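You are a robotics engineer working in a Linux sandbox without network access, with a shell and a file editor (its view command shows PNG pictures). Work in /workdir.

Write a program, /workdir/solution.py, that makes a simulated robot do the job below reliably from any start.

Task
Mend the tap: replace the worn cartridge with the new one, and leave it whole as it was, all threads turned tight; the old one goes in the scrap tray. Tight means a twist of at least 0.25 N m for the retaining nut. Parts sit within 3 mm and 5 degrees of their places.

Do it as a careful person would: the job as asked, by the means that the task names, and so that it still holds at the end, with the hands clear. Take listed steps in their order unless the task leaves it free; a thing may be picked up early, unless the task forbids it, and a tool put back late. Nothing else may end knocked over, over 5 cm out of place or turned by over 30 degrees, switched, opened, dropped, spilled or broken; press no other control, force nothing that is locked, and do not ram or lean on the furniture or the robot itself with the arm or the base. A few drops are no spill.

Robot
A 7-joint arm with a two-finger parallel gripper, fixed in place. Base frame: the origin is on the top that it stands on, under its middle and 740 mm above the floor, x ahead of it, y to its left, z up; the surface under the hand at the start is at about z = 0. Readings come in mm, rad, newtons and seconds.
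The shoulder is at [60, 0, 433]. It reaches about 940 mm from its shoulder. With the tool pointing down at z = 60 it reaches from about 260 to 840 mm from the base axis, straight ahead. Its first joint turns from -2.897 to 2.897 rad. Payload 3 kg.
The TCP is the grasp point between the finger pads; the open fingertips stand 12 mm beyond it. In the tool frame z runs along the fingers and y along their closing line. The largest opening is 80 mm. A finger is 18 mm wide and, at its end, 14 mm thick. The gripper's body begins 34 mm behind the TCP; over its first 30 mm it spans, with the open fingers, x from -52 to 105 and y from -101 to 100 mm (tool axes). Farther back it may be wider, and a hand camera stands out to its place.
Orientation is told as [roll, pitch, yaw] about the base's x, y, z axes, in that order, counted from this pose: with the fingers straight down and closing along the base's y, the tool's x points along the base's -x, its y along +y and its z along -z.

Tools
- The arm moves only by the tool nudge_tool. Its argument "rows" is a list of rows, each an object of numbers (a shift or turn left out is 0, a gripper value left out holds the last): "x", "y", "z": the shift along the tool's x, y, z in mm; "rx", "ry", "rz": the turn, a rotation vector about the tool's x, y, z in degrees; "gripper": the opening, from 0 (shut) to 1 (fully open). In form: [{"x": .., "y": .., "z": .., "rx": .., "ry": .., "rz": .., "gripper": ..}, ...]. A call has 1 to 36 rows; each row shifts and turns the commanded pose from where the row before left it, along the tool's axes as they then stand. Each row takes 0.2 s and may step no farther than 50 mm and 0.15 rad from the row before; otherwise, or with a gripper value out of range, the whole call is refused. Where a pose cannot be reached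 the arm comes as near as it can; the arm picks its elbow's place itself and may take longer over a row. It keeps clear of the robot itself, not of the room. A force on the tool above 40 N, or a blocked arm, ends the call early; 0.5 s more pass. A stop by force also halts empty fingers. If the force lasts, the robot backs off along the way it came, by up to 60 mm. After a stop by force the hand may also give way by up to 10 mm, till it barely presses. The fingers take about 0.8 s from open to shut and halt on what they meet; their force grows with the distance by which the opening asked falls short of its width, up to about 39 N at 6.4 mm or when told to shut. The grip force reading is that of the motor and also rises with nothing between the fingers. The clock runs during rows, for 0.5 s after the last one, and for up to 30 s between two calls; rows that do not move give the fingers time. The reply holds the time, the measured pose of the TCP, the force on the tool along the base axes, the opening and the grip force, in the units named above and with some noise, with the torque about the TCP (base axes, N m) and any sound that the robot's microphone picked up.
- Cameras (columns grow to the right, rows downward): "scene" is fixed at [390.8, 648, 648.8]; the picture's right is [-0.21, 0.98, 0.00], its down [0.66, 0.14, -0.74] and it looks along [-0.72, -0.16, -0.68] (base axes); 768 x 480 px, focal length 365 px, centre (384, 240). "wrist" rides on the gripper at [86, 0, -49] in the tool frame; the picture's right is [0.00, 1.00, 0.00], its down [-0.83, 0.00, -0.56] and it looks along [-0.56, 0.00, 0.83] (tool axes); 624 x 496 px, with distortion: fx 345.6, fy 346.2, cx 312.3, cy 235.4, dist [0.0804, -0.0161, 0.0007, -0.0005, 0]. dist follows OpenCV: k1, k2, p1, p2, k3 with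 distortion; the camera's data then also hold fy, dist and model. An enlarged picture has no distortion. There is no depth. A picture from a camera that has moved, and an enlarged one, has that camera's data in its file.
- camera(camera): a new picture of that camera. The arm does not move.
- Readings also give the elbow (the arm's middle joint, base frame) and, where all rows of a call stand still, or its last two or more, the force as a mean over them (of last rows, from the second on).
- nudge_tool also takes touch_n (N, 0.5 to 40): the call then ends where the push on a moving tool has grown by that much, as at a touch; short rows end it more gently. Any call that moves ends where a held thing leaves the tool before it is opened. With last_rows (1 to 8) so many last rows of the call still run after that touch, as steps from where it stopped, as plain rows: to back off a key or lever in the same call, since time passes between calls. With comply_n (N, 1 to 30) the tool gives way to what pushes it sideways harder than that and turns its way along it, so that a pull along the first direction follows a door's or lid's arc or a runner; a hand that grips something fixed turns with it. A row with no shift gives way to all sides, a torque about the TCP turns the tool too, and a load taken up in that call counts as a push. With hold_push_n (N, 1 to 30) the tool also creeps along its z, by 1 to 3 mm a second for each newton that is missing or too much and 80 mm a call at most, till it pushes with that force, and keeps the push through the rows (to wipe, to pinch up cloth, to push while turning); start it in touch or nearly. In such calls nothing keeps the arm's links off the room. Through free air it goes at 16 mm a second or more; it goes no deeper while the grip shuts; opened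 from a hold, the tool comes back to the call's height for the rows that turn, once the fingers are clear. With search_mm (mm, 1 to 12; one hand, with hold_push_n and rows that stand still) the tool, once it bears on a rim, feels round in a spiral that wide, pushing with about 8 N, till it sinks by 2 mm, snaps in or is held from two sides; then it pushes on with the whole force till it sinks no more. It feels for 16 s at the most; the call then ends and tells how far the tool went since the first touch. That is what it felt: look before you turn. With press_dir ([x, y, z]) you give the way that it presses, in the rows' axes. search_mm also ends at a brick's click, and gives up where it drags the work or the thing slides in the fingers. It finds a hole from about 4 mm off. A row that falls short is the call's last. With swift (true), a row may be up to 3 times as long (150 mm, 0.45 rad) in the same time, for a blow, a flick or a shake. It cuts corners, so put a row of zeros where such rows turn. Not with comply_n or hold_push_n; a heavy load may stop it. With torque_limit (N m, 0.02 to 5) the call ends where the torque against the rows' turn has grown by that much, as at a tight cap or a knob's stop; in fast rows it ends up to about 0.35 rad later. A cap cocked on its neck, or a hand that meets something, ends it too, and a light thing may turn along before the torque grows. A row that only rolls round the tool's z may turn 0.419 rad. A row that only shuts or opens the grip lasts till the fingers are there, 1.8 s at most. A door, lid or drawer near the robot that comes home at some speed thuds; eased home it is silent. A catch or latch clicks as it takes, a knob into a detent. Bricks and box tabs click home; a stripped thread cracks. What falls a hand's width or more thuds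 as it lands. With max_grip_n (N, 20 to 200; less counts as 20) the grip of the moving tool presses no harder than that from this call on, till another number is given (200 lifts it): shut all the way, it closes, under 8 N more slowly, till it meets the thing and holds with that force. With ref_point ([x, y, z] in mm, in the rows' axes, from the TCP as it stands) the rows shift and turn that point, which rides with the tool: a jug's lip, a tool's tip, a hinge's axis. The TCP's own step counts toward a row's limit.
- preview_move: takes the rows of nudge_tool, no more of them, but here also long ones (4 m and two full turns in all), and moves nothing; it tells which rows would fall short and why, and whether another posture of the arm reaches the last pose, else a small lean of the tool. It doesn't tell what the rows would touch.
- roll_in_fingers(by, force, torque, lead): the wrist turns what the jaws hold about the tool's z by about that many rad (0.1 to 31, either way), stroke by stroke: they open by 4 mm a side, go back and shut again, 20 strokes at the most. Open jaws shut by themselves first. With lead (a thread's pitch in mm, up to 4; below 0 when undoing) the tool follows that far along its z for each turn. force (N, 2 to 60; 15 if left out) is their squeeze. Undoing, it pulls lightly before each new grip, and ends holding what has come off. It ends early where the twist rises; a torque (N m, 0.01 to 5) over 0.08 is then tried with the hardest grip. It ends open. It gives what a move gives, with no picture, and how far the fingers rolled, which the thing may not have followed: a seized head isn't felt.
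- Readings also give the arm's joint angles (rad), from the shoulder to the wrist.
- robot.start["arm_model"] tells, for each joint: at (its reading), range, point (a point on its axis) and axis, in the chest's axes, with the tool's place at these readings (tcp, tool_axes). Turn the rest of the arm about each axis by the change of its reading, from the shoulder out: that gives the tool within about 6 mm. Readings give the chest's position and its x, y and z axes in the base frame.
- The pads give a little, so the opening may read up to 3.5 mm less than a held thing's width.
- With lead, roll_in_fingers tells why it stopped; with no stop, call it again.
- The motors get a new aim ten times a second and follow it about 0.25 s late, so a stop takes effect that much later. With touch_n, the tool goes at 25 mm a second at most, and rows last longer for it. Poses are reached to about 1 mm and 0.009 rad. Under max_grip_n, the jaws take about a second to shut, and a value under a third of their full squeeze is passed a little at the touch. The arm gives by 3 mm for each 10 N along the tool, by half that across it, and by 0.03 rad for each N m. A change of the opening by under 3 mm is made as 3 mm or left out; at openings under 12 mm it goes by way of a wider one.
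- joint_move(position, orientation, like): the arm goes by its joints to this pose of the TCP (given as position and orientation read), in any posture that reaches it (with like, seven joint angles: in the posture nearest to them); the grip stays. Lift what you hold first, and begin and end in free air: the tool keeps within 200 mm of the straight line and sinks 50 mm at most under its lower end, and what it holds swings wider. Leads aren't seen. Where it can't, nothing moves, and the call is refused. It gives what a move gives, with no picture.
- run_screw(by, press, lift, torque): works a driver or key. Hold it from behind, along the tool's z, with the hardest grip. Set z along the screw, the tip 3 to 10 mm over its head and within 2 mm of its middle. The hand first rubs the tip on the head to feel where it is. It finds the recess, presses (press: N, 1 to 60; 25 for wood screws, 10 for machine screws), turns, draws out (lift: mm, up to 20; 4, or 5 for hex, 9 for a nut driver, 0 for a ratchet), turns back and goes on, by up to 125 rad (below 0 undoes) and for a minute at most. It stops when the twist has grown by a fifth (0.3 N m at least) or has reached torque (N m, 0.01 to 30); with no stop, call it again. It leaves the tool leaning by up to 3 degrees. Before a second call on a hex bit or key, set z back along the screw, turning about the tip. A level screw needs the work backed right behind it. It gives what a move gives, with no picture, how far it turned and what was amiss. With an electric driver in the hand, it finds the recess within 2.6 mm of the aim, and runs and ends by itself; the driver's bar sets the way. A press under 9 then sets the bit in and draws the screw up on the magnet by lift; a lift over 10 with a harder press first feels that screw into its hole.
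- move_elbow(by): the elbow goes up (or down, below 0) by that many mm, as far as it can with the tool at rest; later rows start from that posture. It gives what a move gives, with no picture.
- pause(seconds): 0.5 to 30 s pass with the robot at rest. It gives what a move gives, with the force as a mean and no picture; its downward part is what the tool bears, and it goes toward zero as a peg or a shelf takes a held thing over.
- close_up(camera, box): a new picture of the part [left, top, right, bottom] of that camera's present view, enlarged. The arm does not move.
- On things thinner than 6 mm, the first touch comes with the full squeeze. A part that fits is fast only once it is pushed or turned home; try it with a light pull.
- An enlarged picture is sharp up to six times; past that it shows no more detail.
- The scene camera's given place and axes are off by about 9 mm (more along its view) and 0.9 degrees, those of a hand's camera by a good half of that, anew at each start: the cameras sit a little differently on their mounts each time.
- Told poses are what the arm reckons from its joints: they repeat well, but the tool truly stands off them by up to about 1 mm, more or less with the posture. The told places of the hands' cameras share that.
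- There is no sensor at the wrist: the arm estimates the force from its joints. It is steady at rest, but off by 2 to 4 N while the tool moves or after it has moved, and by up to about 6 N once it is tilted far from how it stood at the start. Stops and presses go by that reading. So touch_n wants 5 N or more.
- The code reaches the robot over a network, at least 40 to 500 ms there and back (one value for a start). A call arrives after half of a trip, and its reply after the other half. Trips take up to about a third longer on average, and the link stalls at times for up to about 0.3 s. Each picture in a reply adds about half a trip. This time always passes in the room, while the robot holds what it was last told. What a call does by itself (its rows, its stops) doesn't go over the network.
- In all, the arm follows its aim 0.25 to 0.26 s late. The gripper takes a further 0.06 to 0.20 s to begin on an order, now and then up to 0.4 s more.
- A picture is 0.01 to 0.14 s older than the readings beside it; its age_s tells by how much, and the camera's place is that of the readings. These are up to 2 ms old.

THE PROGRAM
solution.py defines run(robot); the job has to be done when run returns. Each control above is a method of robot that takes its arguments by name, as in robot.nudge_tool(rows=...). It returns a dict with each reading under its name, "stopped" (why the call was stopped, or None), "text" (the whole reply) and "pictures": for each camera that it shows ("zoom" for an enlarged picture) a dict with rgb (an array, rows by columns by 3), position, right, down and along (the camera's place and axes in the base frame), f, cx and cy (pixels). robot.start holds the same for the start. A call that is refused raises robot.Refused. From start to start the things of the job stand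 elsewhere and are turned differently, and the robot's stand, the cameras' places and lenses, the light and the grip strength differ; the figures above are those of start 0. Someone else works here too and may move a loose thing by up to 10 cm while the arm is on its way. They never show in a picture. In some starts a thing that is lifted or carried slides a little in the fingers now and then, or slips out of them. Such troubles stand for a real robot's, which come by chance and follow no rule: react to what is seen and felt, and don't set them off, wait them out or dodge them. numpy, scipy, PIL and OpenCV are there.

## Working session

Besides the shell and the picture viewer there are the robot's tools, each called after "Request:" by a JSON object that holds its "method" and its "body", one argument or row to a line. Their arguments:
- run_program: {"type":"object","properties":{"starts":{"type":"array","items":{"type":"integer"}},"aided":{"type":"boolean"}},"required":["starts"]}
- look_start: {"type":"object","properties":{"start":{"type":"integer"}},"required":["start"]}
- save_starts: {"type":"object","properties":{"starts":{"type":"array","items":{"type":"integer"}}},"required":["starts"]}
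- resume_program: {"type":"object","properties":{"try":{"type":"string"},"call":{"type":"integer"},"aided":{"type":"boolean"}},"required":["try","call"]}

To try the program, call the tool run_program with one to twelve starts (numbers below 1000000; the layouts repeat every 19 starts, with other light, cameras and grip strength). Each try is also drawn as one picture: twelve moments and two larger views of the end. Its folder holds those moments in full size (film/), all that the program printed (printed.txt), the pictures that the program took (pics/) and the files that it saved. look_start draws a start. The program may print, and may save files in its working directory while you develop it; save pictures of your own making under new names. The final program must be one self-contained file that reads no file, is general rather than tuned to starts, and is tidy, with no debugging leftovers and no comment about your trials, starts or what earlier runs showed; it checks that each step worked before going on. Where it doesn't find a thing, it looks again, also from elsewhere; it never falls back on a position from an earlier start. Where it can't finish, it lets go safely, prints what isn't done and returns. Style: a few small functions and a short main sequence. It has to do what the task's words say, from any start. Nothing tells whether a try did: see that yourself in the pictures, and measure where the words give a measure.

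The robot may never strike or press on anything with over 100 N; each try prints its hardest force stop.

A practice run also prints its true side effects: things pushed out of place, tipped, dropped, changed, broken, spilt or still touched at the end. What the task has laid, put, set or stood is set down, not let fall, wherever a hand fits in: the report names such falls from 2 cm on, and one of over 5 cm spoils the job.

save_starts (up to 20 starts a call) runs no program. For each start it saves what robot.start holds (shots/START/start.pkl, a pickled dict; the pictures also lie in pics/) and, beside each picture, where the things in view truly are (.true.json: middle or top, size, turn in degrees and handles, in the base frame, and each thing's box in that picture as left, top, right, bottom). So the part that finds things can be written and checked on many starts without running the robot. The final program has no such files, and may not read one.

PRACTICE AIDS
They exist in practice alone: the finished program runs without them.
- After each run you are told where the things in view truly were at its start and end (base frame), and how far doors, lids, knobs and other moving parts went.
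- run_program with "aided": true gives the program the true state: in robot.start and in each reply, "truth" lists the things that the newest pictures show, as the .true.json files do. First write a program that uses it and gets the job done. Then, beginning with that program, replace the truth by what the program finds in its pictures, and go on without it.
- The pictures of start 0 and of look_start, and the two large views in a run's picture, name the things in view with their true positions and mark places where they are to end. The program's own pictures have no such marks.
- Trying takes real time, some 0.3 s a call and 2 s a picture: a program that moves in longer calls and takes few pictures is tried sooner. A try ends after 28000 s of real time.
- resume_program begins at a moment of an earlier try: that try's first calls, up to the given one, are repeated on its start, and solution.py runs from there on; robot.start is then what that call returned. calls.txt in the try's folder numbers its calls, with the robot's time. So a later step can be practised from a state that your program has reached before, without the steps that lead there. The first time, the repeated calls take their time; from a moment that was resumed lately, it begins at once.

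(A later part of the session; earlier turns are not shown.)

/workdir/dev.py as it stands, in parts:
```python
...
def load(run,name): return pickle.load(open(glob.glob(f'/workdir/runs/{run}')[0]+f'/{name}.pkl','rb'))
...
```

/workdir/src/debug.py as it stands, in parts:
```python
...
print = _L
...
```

```bash
cd /workdir; cat src/e_job.py src/debug.py
```

```text
# ---------------------------------------------------------------- locating parts

FITS = 1.8      # least agreement of a part that is really there


def close_look(hand, part, matrix):
    return hand.look(carry(matrix, [0, 0, part.height / 2]), 45)


def scan(view, part, pose, half):
    """Scores and frames of the likeliest places of a part within half mm of a pose, turned as it is."""
    grid = level_grid([0, 0, 0], half, 2)
    frames = frame(pose + np.pad(grid, ((0, 0), (0, 0), (0, 3))).reshape(-1, 6))
    score = agreement(view, view.edges(1.2 * view.scale(pose[:3])), part, frames).mean(1).reshape(grid.shape[:2])
    return [(score[row, column], frames[row * len(grid) + column]) for row, column in peaks(score, 9, .4)[:3]]


def sight_standing(hand, part, pose):
    """The pose of a part that stands within 120 mm of pose, or None."""
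    view = hand.look(raised(pose, part.height / 2)[:3], 125)
    if part is LEVER:
        dots = find_dots(view, raised(pose, LEVER.dots[0][2])[:3], 120)
        guesses = [] if dots is None else [frame(posed([*dots.mean(0)[:2], pose[2]], bearing(dots[1] - dots[0]) - 90))]
    else:
        guesses = [matrix for _, matrix in scan(view, replace(part, boxes=()), pose, 120)]
    for guess in sorted(guesses, key=lambda matrix: np.linalg.norm(matrix[:2, 3] - pose[:2]) > 10):
        matrix, score = fit(close_look(hand, part, guess), replace(part, boxes=()), guess, guess,
                            [5, 5, 0, 5 * (part is LEVER), 0, 0])
        if score > FITS + .5:
            return pose_of(matrix, 0)
    return None


def sight_lying(hand, part, pose):
    """The pose of a cartridge that lies on its side with its body at pose, or None."""
    middle, barrel = raised(pose, part.radius)[:3], replace(part, boxes=())
    view = hand.look(middle, 75)
    guesses = [guess for way in range(0, 360, 12)
               for guess in scan(view, barrel, posed(middle - [*20 * heading(way), 0], way, 90), 14)]
    for _, guess in sorted(guesses, key=lambda guess: -guess[0])[:3]:
        matrix, score = fit(view, barrel, guess, frame(posed(carry(guess, [0, 0, 25]), bearing(guess[:2, 2]))),
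                            [4, 4, 2, 12, 0, 6])
        if score > FITS + .5:
            return pose_of(matrix, 0)
    return None


def watch(hand, place, turn):
    """Go to where the camera has a place in the middle of its view."""
    yaw = polar(place)[1] + turn
    pose = polar(posed([*place[:2] - 40 * heading(yaw), HIGH], yaw))
    hand.travel(cartesian(np.r_[np.clip(pose[0], 320, 740), pose[1:]]))


def locate(bench, part):
    """Find a loose part, looking from several sides of where it was."""
    hand = bench.hand
    for turn in (0, 90, 180, -90, 45, 135):
        watch(hand, bench.places[part], turn)
        bench.follow_cartridge(hand.look())
        last = posed([*bench.places[part][:2], bench.ground(bench.places[part])], bench.places[part][3])
        pose = sight_standing(hand, part, last)
        if pose is None and part is NEW:
            pose = sight_lying(hand, part, last)
        if pose is not None:
            bench.places[part] = pose
            return pose
    raise Trouble(f"the {part.name} was not found")


def find_rib(hand, pose):
    """The pose of the standing new cartridge, turned the way that its stem and its rib show from two sides."""
    frames, votes = frame([posed(pose[:3], yaw) for yaw in range(0, 360, 3)]), 0
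    for turn in (0, 140):
        watch(hand, pose, turn)
        view = close_look(hand, NEW, frames[0])
        edges = view.edges(max(1, .35 * view.scale(pose[:3])))
        frames[:, :3, 3] = fit(view, replace(NEW, boxes=()), frames[0], frames[0], [2, 2, 0, 0, 0, 0])[0][:3, 3]
        votes += np.array([(agreement(view, edges, NEW, matrix[None]) - 1).sum() for matrix in frames])
    return pose_of(frames[np.argmax(votes)], 0)


def height_on_tap(bench, part):
    """How far a part stands above its seat on the tap; infinite if it is not there."""
    bench.hand.travel(posed([*bench.tap[:2], HIGH], polar(bench.tap)[1] + 45))
    home = frame(raised(bench.tap, part.seat))
    matrix, score = fit(close_look(bench.hand, part, home), part, home, home, [.4, .4, 4, 3 * part.keyed, 0, 0])
    return matrix[2, 3] - part.seat if score > FITS - .4 else np.inf


# ---------------------------------------------------------------- taking and putting down

def hover(hand, part, grip):
    """Open the fingers and bring them over a grip, just clear of the part."""
    hand.fingers(part.width + 18)
    hand.travel(grip)
    hand.reach(within_range(raised(grip, part.height - part.grip + 25)))


def grasp(hand, part, matrix, grip):
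    """Come down round a part with this frame and shut the fingers; gives the part's frame in the hand."""
    grip = within_range(grip)
    if hand.line(raised(grip, 3), touch_n=10) or hand.line(grip, touch_n=10):
        raise Trouble(f"the hand met something by the {part.name}")
    hand.shut(part)
    held = np.linalg.inv(hand.frame) @ matrix
    held[1, 3] = 0
    return held


def measure(hand, part, held):
    """The frame of a held part in the hand, as the camera shows it now."""
    view = close_look(hand, part, hand.frame @ held)
    matrix, score = fit(view, part, hand.frame @ held, hand.frame, [3, .5, 7, 6 * part.keyed, .5, 5])
    if score < FITS:
        raise Trouble(f"the {part.name} sits askew in the fingers")
    return np.linalg.inv(hand.frame) @ matrix


def lean_for(held):
    """The lean of the hand that stands a held part upright, or as nearly as the table lets it."""
    return min(np.degrees(np.arctan2(-held[0, 2], held[2, 2])), 60)


def bringing(held, foot, yaw):
    """The hand's pose with this yaw that brings the foot of a held part to a place."""
    pose = posed([0, 0, 0], yaw, lean_for(held))
    return within_range(np.r_[foot - (frame(pose) @ held)[:3, 3], pose[3:]])


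def let_go(hand, part):
    hand.fingers(part.width + 16)
    hand.clear()


def lower(hand, goal):
    """Feel down for the ground that a held part is to meet at goal; gives how much higher it was."""
    hand.reach(raised(goal, 80))
    if not (hand.line(raised(goal, 9), touch_n=8) or hand.line(raised(goal, -8), 1.2, touch_n=5)):
        raise Trouble("there is no ground under the hand")
    return hand.pose[2] - goal[2]


def set_down(bench, part, held, spot, yaw):
    hand = bench.hand
    hand.travel(bringing(held, spot, yaw))
    bench.follow_cartridge(hand.look())
    held = measure(hand, part, held)
    blocked = bench.clearance(part, spot[None], np.array([yaw]), lean_for(held))[0] < -5
    if blocked or lower(hand, bringing(held, spot, yaw)) > 2.5 + 4 * (lean_for(held) > 50):
        bench.shun(spot)
        raise Trouble(f"something is in the way of the {part.name}")
    bench.places[part] = posed(spot, bearing((hand.frame @ held)[:2, 0]))
    let_go(hand, part)


def park(bench, part, held):
    set_down(bench, part, held, *bench.free_spot(part, lean_for(held)))


def lift(bench, part, pose, centre, yaw, lean=0):
    """Grip a loose part at the height centre on its axis, if it is still at pose, and lift it."""
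    hand, matrix = bench.hand, frame(pose)
    hover(hand, part, posed(carry(matrix, [0, 0, centre]), yaw, lean))
    shape = replace(part, boxes=()) if lean else part
    matrix, score = fit(close_look(hand, part, matrix), shape, matrix, frame(posed(pose[:3])), [3, 3, 0, 4 * part.keyed, 0, 0])
    if score < FITS + .4:
        raise Trouble(f"the {part.name} has been moved")
    held = grasp(hand, part, matrix, posed(carry(matrix, [0, 0, centre]), yaw, lean))
    del bench.places[part]
    hand.clear()
    return measure(hand, shape, held)


def pick_up(bench, part):
    """Find a loose part and lift it so that it can go on the tap; gives its frame in the hand."""
    pose = locate(bench, part)
    if np.hypot(*pose[4:]) > 30:
        park(bench, part, lift(bench, part, pose, 31, bearing(-frame(pose)[:2, 2]), -18))
        return pick_up(bench, part)
    if polar(pose)[0] > 745:
        park(bench, part, lift(bench, part, pose, part.grip, polar(pose)[1] + 180, 25))
        return pick_up(bench, part)
    if part is NEW:
        pose = find_rib(bench.hand, pose)

    def liking(yaws):
        rib_unseen = abs(wrap(yaws + 180 - pose[3])) * (part is NEW)
        return -.08 * rib_unseen - 100 * (wrist_strain(bench.tap, yaws + bench.tap[3] - pose[3]) > 1)

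    return lift(bench, part, pose, part.grip, pose[3] if part is LEVER else bench.best_yaw(part, pose, liking))


# ---------------------------------------------------------------- working on the tap

def new_bite(hand, pose):
    """Let go of the nut, turn the empty hand back to pose and grip it again."""
    hand.fingers(NUT.width + 12)
    hand.roll(pose[3] - hand.aim[3])
    hand.line(pose)
    hand.shut(NUT)


def unscrew(hand):
    """Turn the nut off by half turns, until a light pull lifts it."""
    start = hand.aim.copy()
    for stroke in range(1, 16):
        if hand.roll(180):
            raise Trouble("the nut does not turn")
        if stroke >= 8:
            top = hand.aim.copy()
            if not hand.rise(8, 1, touch_n=8):
                return
            hand.line(top)
        new_bite(hand, raised(start, min(stroke, 8) * .75))
    raise Trouble("the nut does not come off")


def screw_on(hand):
    """Turn the nut down by half turns, until it stands against the twist twice running."""
    start, turned = hand.aim.copy(), 0
    for _ in range(16):
        before, slack = hand.pose[3], hand.twist
        stopped = hand.roll(-180, 22 if turned < 1100 else 4, torque_limit=.4)
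        stroke, twist = before - hand.pose[3], hand.twist - slack
        turned += stroke
        print("stroke", stroke, twist, turned)
        if stopped and stroke < 30 and twist > .3:
            return
        new_bite(hand, raised(start, .5 - min(turned / 240, 6)))
    raise Trouble("the nut does not get tight")


def take_off(bench, part):
    """Take a part off the tap; gives its frame in the hand."""
    hand, home = bench.hand, raised(bench.tap, part.seat)
    yaw = bench.tap[3] if part is LEVER else polar(bench.tap)[1] + (-45 if part is NUT else 45)
    grip = posed(raised(home, part.grip)[:3], yaw)
    hover(hand, part, grip)
    held = grasp(hand, part, frame(home), grip)
    if part is NUT:
        unscrew(hand)
    elif hand.rise(14, 2.5):
        raise Trouble(f"the {part.name} does not come off")
    hand.clear()
    return held


def insert(bench, part, held):
    """Lower a held part into its fit on the tap; where it meets the rim, try a little to the side."""
    hand, rest = bench.hand, part.seat + part.proud

    def pose_at(place, turn=0):
        yaw = polar(bench.tap)[1] + 135 if part is NUT else bench.tap[3] - bearing(held[:2, 0])
        return bringing(held, bench.tap[:3] + place, yaw + turn * part.keyed)

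    hand.travel(pose_at([0, 0, 185]))
    held = measure(hand, part, held)
    hand.reach(pose_at([0, 0, 175]))
    for x, y, turn in ((0, 0, 0), (0, 0, 0), (1, 0, 2), (-1, 0, -2), (0, 1, -2), (0, -1, 2), (0, 0, 4), (0, 0, -4)):
        hand.line(pose_at([x, y, part.entry + 12], turn), touch_n=8)
        held = measure(hand, part, held)
        hand.line(pose_at([x, y, part.entry + 7], turn), 2.5, touch_n=8)
        hand.line(pose_at([x, y, part.entry + 3], turn), 2, touch_n=8)
        hand.line(pose_at([x, y, rest - 5], turn), 1.3, touch_n=5)
        short = (hand.frame @ held)[2, 3] - rest
        print(part.name, (x, y, turn), short, (hand.frame @ held)[:2, 3] - bench.tap[:2])
        if short < 2.5:
            return
        hand.rise(part.entry + 12 - rest - short, 5)
    raise Trouble(f"the {part.name} does not go in")


def press_home(hand, part):
    """Press the dome or the lever down with the fingertips till it clicks."""
    top = part.seat + part.height + 12
    hand.fingers(part.width + 16)
    hand.rise(top + 14 - hand.aim[2])
    hand.fingers(30 if part is DOME else 0)
    hand.rise(-8)
    if not hand.rise(-20, 1, touch_n=27):
        raise Trouble(f"the fingertips missed the {part.name}")
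    print(part.name, hand.heard, hand.pose[2] - top)
    hand.clear()


# ---------------------------------------------------------------- the job

def scrap(bench, part, held):
    """Stand a part in the middle of the scrap tray."""
    for turn in (0, 90, 180, -90, 45, 135):
        last = bench.tray
        bench.hand.travel(posed([*last, 300], polar(last)[1] + turn) if polar(last)[0] < 740 else
                          cartesian(posed([740, polar(last)[1], 280], polar(last)[1] + turn)))
        found = bench.patches([bench.hand.look()], "red")
        if found:
            bench.tray = found[0]
            if np.linalg.norm(bench.tray - last) < 12:
                spot = np.r_[bench.tray, TRAY_FLOOR]
                return set_down(bench, part, held, spot, bench.best_yaw(part, spot))
    raise Trouble("the scrap tray was not found")


def refit(bench, part, held):
    """Put a held part back on the tap, make it fast and see that it is home."""
    hand = bench.hand
    hand.heard = ""
    insert(bench, part, held)
    if part is NUT:
        screw_on(hand)
    if part in (DOME, LEVER):
        press_home(hand, part)
    else:
        let_go(hand, part)
    height = height_on_tap(bench, part)
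    print("HEIGHT", part.name, height)
    if abs(height) > (2 if "snap" in hand.heard or part not in (DOME, LEVER) else .7):
        raise Trouble(f"the {part.name} is not home")


def recover(bench, part):
    """Empty the hand after a trouble, and note where the part has got to."""
    hand = bench.hand
    if hand.load:
        hand.fingers(0)
        if hand.gap > 3 and not hand.rise(20, 5, touch_n=12):
            spot, yaw = bench.free_spot(part, 0)
            hand.travel(posed(spot, yaw))
            lower(hand, within_range(posed(spot + [0, 0, 14], yaw)))
        bench.places[part] = posed([*hand.pose[:2], 0], hand.pose[3])
    let_go(hand, part)
    if part in bench.places and np.linalg.norm(bench.places[part][:2] - bench.tap[:2]) < 30:
        if height_on_tap(bench, part) < 10:
            del bench.places[part]


def do(bench, step, part):
    """Take a part from wherever it is and do a step with it, starting afresh after a trouble."""
    for tries_left in range(5, -1, -1):
        try:
            return step(bench, part, (pick_up if part in bench.places else take_off)(bench, part))
        except Trouble as trouble:
            print("TROUBLE", trouble)
            recover(bench, part)
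            if not tries_left:
                raise


def run(robot):
    steps = [(park, LEVER), (park, DOME), (park, RING), (park, NUT), (scrap, WORN),
             (refit, NEW), (refit, NUT), (refit, RING), (refit, DOME), (refit, LEVER)]
    try:
        bench = Bench(Hand(robot))
        while steps:
            do(bench, *steps[0])
            del steps[0]
    except Trouble as trouble:
        print(f"Stopped, as {trouble}. Not done:", ", ".join(f"{step.__name__} the {part.name}" for step, part in steps))


# ================================================================ development wrapper (not in the final file)
import pickle, time, traceback, builtins, inspect, os
np.set_printoptions(precision=2, suppress=True, linewidth=200)
_log = open("log.txt", "w")
_state = dict(n=0, t=0, depth=0, truth={})
def _L(*a):
    builtins.print("%6.1f" % _state["t"], " " * _state["depth"], *a, file=_log, flush=True)
    if a and isinstance(a[0], str) and a[0].startswith(("TROUBLE", "Stopped")): builtins.print(int(_state["t"]), *a)
print = _L
def _short(v):
    if isinstance(v, Part): return v.name
    if isinstance(v, View): return "pic%d" % v.picture.get("n", -1)
    if isinstance(v, np.ndarray): return ("M" + str(pose_of(v, 0)) if v.shape == (4, 4) else str(v)) if v.size <= 16 else "arr"
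    if isinstance(v, (tuple, list)): return "(" + ", ".join(_short(x) for x in v[:6]) + ")"
    if isinstance(v, float): return "%.2f" % v
    return str(v) if isinstance(v, (int, str, bool, type(None), np.bool_)) else "_"
class _Proxy:
    def __init__(s, robot): s.r, s.start, s.Refused = robot, robot.start, robot.Refused
    def __getattr__(s, name):
        def call(**kw):
            r = getattr(s.r, name)(**kw); _state["n"] += 1; _state["t"] = r.get("time_s", _state["t"])
            if "position" in r: _state["last"] = r
            if name == "close_up":
                P = r["pictures"]["zoom"]; P["n"] = _state["n"]; last = _state.get("last", s.start)
                rec = dict(P, rgb=cv2.imencode(".jpg", P["rgb"], [cv2.IMWRITE_JPEG_QUALITY, 97, cv2.IMWRITE_JPEG_SAMPLING_FACTOR, cv2.IMWRITE_JPEG_SAMPLING_FACTOR_444])[1], tcp=last["position"], ori=last["orientation"], gap=last["finger_gap"], truth=r.get("truth"),
                           mount=_state["hand"].mount, aim=_state["hand"].aim, stack=[f.function for f in inspect.stack()[1:6]], part=_state.get("part"))
                pickle.dump(rec, open("p%d.pkl" % _state["n"], "wb"))
                tr = [t for t in r.get("truth") or [] if "centre" in t and "leaflet" not in t["name"] and _state["truth"].get(t["name"]) != t]
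                _state["truth"].update({t["name"]: t for t in tr})
                _L("#%d pic" % _state["n"], *["| %s %s y%d t%d z%s" % (t["name"].split()[-1], t["centre"], t["yaw"], t["tilt"], t["foot_top_z"][0]) for t in tr])
            else:
                o = {k: v for k, v in kw.items() if k != "rows"}
                extra = {k[:25]: str(v)[:90] for k, v in r.items() if k not in ('mean force', 'text', 'time_s', 'position', 'orientation', 'ft_force', 'torque', 'finger_gap', 'gripper_force', 'joint angles', 'elbow', 'chest position', 'chest axes', 'pictures', 'truth', 'stopped', 'arm_model', "joints allow a turn about the tool's z of") and not k.startswith("stop")}
                j = r["joint angles"]; M = np.eye(4); M[:3, :3] = Rotation.from_euler("xyz", r["orientation"]).as_matrix(); M[:3, 3] = r["position"]
                _L("#%d %s%d" % (_state["n"], name[:6], len(kw.get("rows", []))), o or "", pose_of(M, np.degrees(j[0] + j[2] - j[6])).round(1), "F", r["ft_force"], "Tz", r["torque"][2], "gap", r["finger_gap"], "q3 %.1f" % j[2], (r["stopped"] or "")[:110], extra or "")
            return r
        return call
def _trace(owner, name):
    f = getattr(owner, name) if owner else globals()[name]
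    def g(*a, **k):
        for x in a:
            if isinstance(x, Part): _state["part"] = x.name
        quiet = name in ("fit", "find_dots", "free_spot", "best_yaw", "patches")
        head = name + "(" + ", ".join(x for x in map(_short, a[:3] if name == "fit" else a) if x != "_") + ")"
        if not quiet: _L(">", head)
        _state["depth"] += 1
        try: r = f(*a, **k)
        finally: _state["depth"] -= 1
        if quiet or r is not None: _L("<", head if quiet else name, "=", _short(r))
        return r
    setattr(owner, name, g) if owner else globals().__setitem__(name, g)
for _n, _f in list(globals().items()):
    if inspect.isfunction(_f) and not _n.startswith("_") and _n != "print" and (_n in ("fit", "find_dots") or (_f.__code__.co_varnames[:1] in (("hand",), ("bench",)) and _n not in ("close_look", "look_round", "park", "refit", "scrap"))): _trace(None, _n)
for _n in ("free_spot", "best_yaw", "patches"): _trace(Bench, _n)
_init = Hand.__init__
def _init2(s, robot): _state["hand"] = s; _init(s, robot)
Hand.__init__ = _init2
_run = run
def run(robot):
    try: _run(_Proxy(robot)); builtins.print("returned")
    except Exception as e:
        _L(traceback.format_exc()); builtins.print("FAILED", repr(e), _state.get("part"))
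```

```bash
cd /workdir; cat tb.py tl.py tv.py show.py lg; cat exp26.py
```

```text
from tv import *
exec(open('src/c_hand.py').read()); exec(open('src/d_bench.py').read())
def pic(run,n):
    P=pickle.load(open(f'/workdir/runs/{run}/p{n}.pkl','rb')); P['rgb']=cv2.imdecode(P['rgb'],1)
    H=np.eye(4); H[:3,:3]=Rotation.from_euler('xyz',P['ori']).as_matrix(); H[:3,3]=P['tcp']; P['H']=H
    return View(P,P['mount'])
def pics(run,where=None):
    import re
    for n in sorted(int(re.findall(r'p(\d+)\.pkl',f)[0]) for f in glob.glob(f'/workdir/runs/{run}/p*.pkl')):
        v=pic(run,n)
        if where is None or where in v.picture['stack']: yield n,v
PARTS={p.name:p for p in(LEVER,DOME,RING,NUT,WORN,NEW)}
def true(v,name=None):
    T=[t for t in v.picture['truth'] or [] if (name or v.picture['part']) in t['name'] and 'centre' in t]
    return T[0] if T else None
from tb import *
import os
import re
def nums(s): return np.array([float(x) for x in re.findall(r'-?\d+\.?\d*(?:e-?\d+)?',s)])
def fits(run,name=None):
    """(n, part name, guess pose, result pose, score, time) of each logged fit"""
    out=[]
    for l in open(f'runs/{run}/log.txt'):
        m=re.search(r'fit\(pic(\d+), ([a-z ]+), M\[(.*?)\]\) = \(M\[(.*?)\], (.*?)\)',l)
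        if m and (name is None or name in m[2]): out.append((int(m[1]),m[2],nums(m[3]),nums(m[4]),float(m[5]),float(l.split()[0])))
    return out
def tap(run):
    for l in open(f'runs/{run}/log.txt'):
        if '< calibrate' in l: return nums(l.split('=')[1])
def mount(run):
    return [v for n,v in pics(run,'survey')][0].picture['mount']
RUNS=sorted(os.path.basename(r) for r in glob.glob('runs/02[45]_*'))
from dev import *
import time
exec(open('src/a_head.py').read()); exec(open('src/b_vision.py').read())
def mount(s):
    m=np.load(f'/workdir/tmp/m{s}.npy')[:6].copy(); m[:3]+=.9*np.array([0,.564,.826]); return m
def draw(v,part,M,k=1):
    im=cv2.resize(v.rgb[...,::-1].astype(np.uint8),None,fx=k,fy=k)
    L=strokes(part,carry(np.linalg.inv(M),v.eye[None])[0])
    for p in v.project(carry(M,L.mean(0))): cv2.circle(im,tuple(np.round((p*k+(k-1)/2)*8).astype(int)),8,(0,255,0),-1,cv2.LINE_AA,3)
    return im
import sys,pickle,cv2,numpy as np
# show.py cols width run:n run:n ...
cols,w=int(sys.argv[1]),int(sys.argv[2]); ims=[]; run=None
for a in sys.argv[3:]:
    if ':' in a: run,a=a.split(':')
    P=pickle.load(open(f'/workdir/runs/{run}/p{a}.pkl','rb'))
    im=cv2.cvtColor(cv2.imdecode(P['rgb'],1),cv2.COLOR_RGB2BGR)
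    im=cv2.resize(im,(w,int(w*.8)),interpolation=cv2.INTER_AREA); cv2.putText(im,f'{run[4:]}:{a}',(4,14),0,.5,(0,255,255),1); ims.append(im)
while len(ims)%cols: ims.append(ims[0]*0)
cv2.imwrite('/workdir/tmp/a.png',np.vstack([np.hstack(ims[i:i+cols]) for i in range(0,len(ims),cols)]))
#!/bin/sh
# lg RUN FROM_T TO_T [width]
awk -v a=$2 -v b=$3 '$1+0>=a && $1+0<=b' runs/$1/log.txt | sed 's/stopped in row/STOP/; s/the force on the tool changed by as much as was asked.*/touch/; s/; the commanded pose.*//; s/  */ /g; s/retaining //g; s/limiter //g' | cut -c1-${4:-200}

def _exp(robot):
    hand = Hand(robot); bench = Bench(hand)
    rng = np.random.default_rng(int(abs(robot.start["pictures"]["wrist"]["f"]) * 1000))
    key = {LEVER: "lever", DOME: "dome", RING: "ring", NUT: "nut", WORN: "worn", NEW: "new"}
    seen = {}
    def note(v):
        for t in _state["truth"].values(): seen[t["name"]] = t
    for part in (LEVER, DOME, RING, NUT, WORN, NEW):
        try:
            try:
                held = pick_up(bench, part) if part is NEW else take_off(bench, part)
                way = bench.tap[3] + rng.choice([-1, 1]) * rng.uniform(50, 130)
                far = rng.uniform(60, 170)
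                pose = posed([*(bench.tap[:2] + far * heading(way)), 235], hand.aim[3])
                if not 300 < polar(pose)[0] < 720: pose[:2] = 2 * bench.tap[:2] - pose[:2]
                hand.travel(pose)
                z = part.grip + (170 if far < 140 else rng.uniform(120, 170))
                hand.reach(np.r_[hand.aim[:2], z, hand.aim[3:]])
                _L("DROP", part.name, far, z - part.grip)
                hand.load = None
                hand.command(robot.nudge_tool, hand.aim, rows=[{"gripper": 1., "x": float(rng.uniform(-8, 8)), "y": float(rng.uniform(-8, 8)), "ry": float(rng.uniform(-5, 5))}, {"z": -10}, {"z": -10}])
            except Trouble as e:
                _L("SLIP", part.name, e); hand.fingers(80)
            _state["part"] = part.name
            for k in [k for k in _state["truth"] if key[part] in k]: del _state["truth"][k]
            def where():
                T = [t for k, t in _state["truth"].items() if key[part] in k and "centre" in t]
                return np.array(T[0]["centre"], float) if T else None
            def after(): 
                for v in look_round(hand, polar(bench.tap)[1]):
                    c = where()
                    if c is not None:
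                        p = v.project(c)
                        if 0 < p[0] < 624 and 0 < p[1] < 496: (lambda: hand.look(c, 75))()
            after()
            c = where(); _L("LIES", part.name, c)
            if c is not None and c[2] > -20 and 250 < polar(c)[0] < 830:
                def near():
                    for turn in (0, 120):
                        watch(hand, np.r_[c, 0, 0, 0], turn); hand.look(c, 60)
                near()
            if c is not None and c[2] > 100: break
        except Trouble as e:
            _L("TROUBLE", e)
def run(robot):
    try: _exp(_Proxy(robot)); builtins.print("returned")
    except Exception as e:
        _L(traceback.format_exc()); builtins.print("FAILED", repr(e), _state.get("part"))
```

View /workdir/start0/pics/000_scene.png

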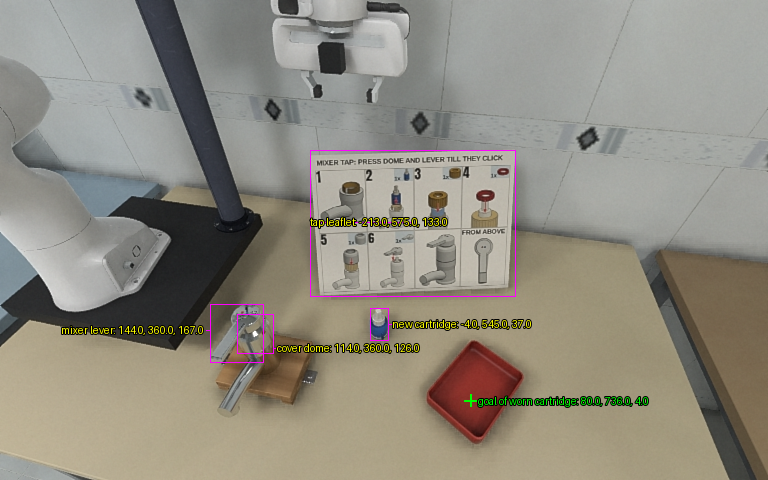

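```bash
cd /workdir; python3 -c "
import pickle
D=pickle.load(open('tmp/drops.pkl','rb'))
print(D[0])
for i,d in enumerate(D): print(i,d['run'][9:],d['part'][:8],d['near'],d['t']['centre'],'t',d['t']['tilt'],'y',d['t']['yaw'],d['t']['foot_top_z'])
"
```

```text
{'full': [45, 48, 51, 54], 'zoom': [46, 49, 52, 55], 'near': [58, 60], 't': {'name': 'mixer lever', 'centre': [453.0, 221.0, 45.0], 'size': [45.0, 105.0, 31.0], 'yaw': 45.0, 'tilt': 0, 'foot_top_z': [30.0, 61.0]}, 'run': '026_start1', 'part': 'lever', 'ref': [25, 27, 29, 31]}
0 1 lever [58, 60] [453.0, 221.0, 45.0] t 0 y 45.0 [30.0, 61.0]
1 1 dome [85, 87] [396.0, 13.0, 22.0] t 0 y 45.0 [0.0, 45.0]
2 1 limiter  [113, 115] [520.0, 202.0, 5.0] t 0 y 46.0 [0.0, 9.0]
3 1 retainin [186, 188] [344.0, 349.0, 14.0] t 180 y -95.0 [0.0, 28.0]
4 1 worn car [214, 216] [496.0, 267.0, 37.0] t 0 y 43.0 [0.0, 74.0]
5 1 new cart [271, 273] [384.0, 61.0, 37.0] t 0 y 82.0 [0.0, 74.0]
6 10 lever [65, 67] [374.0, -258.0, 12.0] t 176 y 78.0 [-7.0, 31.0]
7 10 dome [92, 94] [373.0, -328.0, 22.0] t 0 y -45.0 [0.0, 45.0]
8 10 limiter  [120, 122] [237.0, -413.0, 5.0] t 0 y -45.0 [0.0, 9.0]Traceback (most recent call last):
  File "<string>", line 5, in <module>
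    for i,d in enumerate(D): print(i,d['run'][9:],d['part'][:8],d['near'],d['t']['centre'],'t',d['t']['tilt'],'y',d['t']['yaw'],d['t']['foot_top_z'])
                                                                ~^^^^^^^^
KeyError: 'near'
```

```bash
cd /workdir; python3 -c "
import pickle
D=pickle.load(open('tmp/drops.pkl','rb'))
for p in ['lever','dome','limiter','retain','worn','new']:
  print(p,' '.join('%d=%s:%s/t%d/z%d'%(i,d['run'][9:],d.get('near',['-'])[0],d['t']['tilt'],d['t']['foot_top_z'][0]) for i,d in enumerate(D) if d['part'].startswith(p)))
"; python3 show.py 4 400 026_start1:58 60 026_start10:65 67 026_start4:65 67 025_start22:44 026_start15:93 95 026_start1:186 026_start14:202 204
```

```text
lever 0=1:58/t0/z30 6=10:65/t176/z-7 12=12:59/t0/z30 18=14:70/t0/z30 24=15:64/t0/z30 30=17:63/t0/z30 36=2:59/t0/z30 42=4:63/t119/z-11 48=5:64/t0/z30 54=6:60/t0/z30 60=7:66/t0/z30 66=8:64/t0/z30
dome 1=1:85/t0/z0 7=10:92/t0/z0 13=12:85/t0/z0 19=14:99/t0/z0 25=15:93/t180/z0 31=17:89/t0/z0 37=2:87/t0/z0 43=4:89/t0/z0 49=5:93/t0/z0 55=6:89/t180/z0 61=7:93/t180/z4 67=8:91/t0/z0
limiter 2=1:113/t0/z0 8=10:120/t0/z0 14=12:113/t0/z0 20=14:129/t0/z0 26=15:122/t0/z0 32=17:118/t180/z0 38=2:115/t0/z0 44=4:118/t0/z0 50=5:121/t0/z0 56=6:118/t0/z0 62=7:121/t0/z0 68=8:120/t180/z0Traceback (most recent call last):
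  File "<string>", line 5, in <module>
    print(p,' '.join('%d=%s:%s/t%d/z%d'%(i,d['run'][9:],d.get('near',['-'])[0],d['t']['tilt'],d['t']['foot_top_z'][0]) for i,d in enumerate(D) if d['part'].startswith(p)))
            ~~~~~~~~^^^^^^^^^^^^^^^^^^^^^^^^^^^^^^^^^^^^^^^^^^^^^^^^^^^^^^^^^^^^^^^^^^^^^^^^^^^^^^^^^^^^^^^^^^^^^^^^^^^^^^^^^^^^^^^^^^^^^^^^^^^^^^^^^^^^^^^^^^^^^^^^^^^^^^
  File "<string>", line 5, in <genexpr>
    print(p,' '.join('%d=%s:%s/t%d/z%d'%(i,d['run'][9:],d.get('near',['-'])[0],d['t']['tilt'],d['t']['foot_top_z'][0]) for i,d in enumerate(D) if d['part'].startswith(p)))
                                                                               ~^^^^^
KeyError: 't'
Traceback (most recent call last):
  File "/workdir/show.py", line 6, in <module>
    P=pickle.load(open(f'/workdir/runs/{run}/p{a}.pkl','rb'))
                  ~~~~^^^^^^^^^^^^^^^^^^^^^^^^^^^^^^^^^^^^^^
FileNotFoundError: [Errno 2] No such file or directory: '/workdir/runs/026_start4/p67.pkl'
```

View /workdir/tmp/a.png

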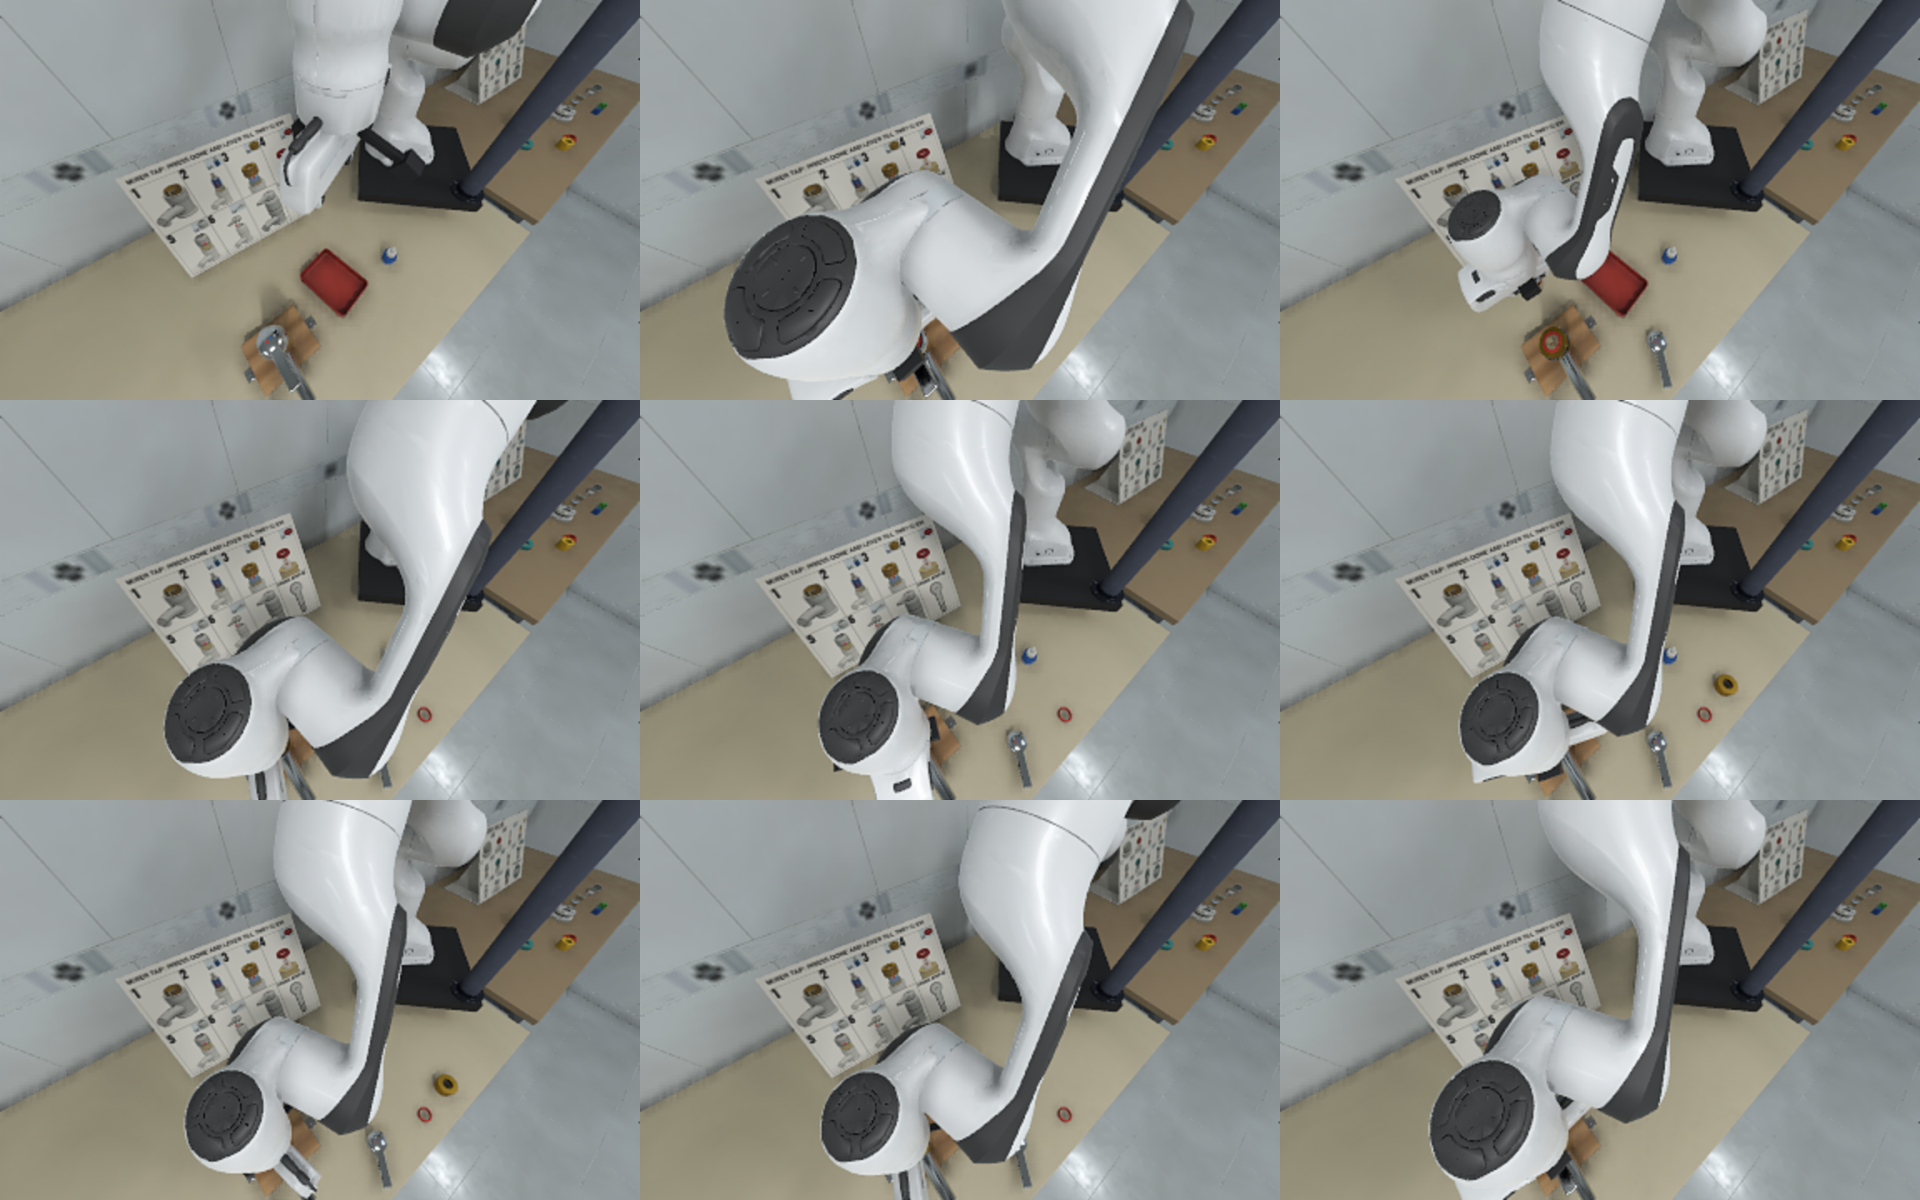

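```bash
cd /workdir; python3 -c "
import pickle
D=[d for d in pickle.load(open('tmp/drops.pkl','rb'))]
for p in ['retain','worn','new']:
  print(p,' '.join('%d=%s:%s/t%d/z%d'%(i,d['run'][9:],d.get('near',['-'])[0],d['t']['tilt'],d['t']['foot_top_z'][0]) for i,d in enumerate(D) if d['part'].startswith(p) and 't' in d))
print(D[42]['near'],D[6]['near'])
"; python3 show.py 4 400 026_start1:58 60 026_start10:65 67 026_start4:63 65 025_start22:44 026_start15:93 95 026_start1:186 026_start14:202 026_start15:257
```

```text
retain 3=1:186/t180/z0 15=12:186/t180/z4 21=14:202/t90/z-8 27=15:193/t90/z0 33=17:198/t180/z4 39=2:187/t180/z0 45=4:190/t0/z4 51=5:194/t90/z-6 57=6:193/t180/z0 63=7:194/t90/z-2 69=8:192/t0/z4
worn 4=1:214/t0/z0 16=12:213/t0/z0 22=14:230/t0/z0 28=15:221/t44/z-7 34=17:225/t0/z0 40=2:214/t90/z-2 46=4:218/t90/z-9 52=5:222/t0/z0 58=6:221/t90/z-3 64=7:221/t36/z6 70=8:218/t0/z0
new 5=1:271/t0/z0 11=10:242/t17/z2 17=12:249/t0/z0 23=14:267/t0/z0 29=15:257/t90/z-7 35=17:261/t0/z0 41=2:250/t0/z0 47=4:254/t0/z0 53=5:258/t0/z0 59=6:255/t90/z-6 65=7:256/t90/z0 71=8:255/t0/z0
[63, 65] [65, 67]
```

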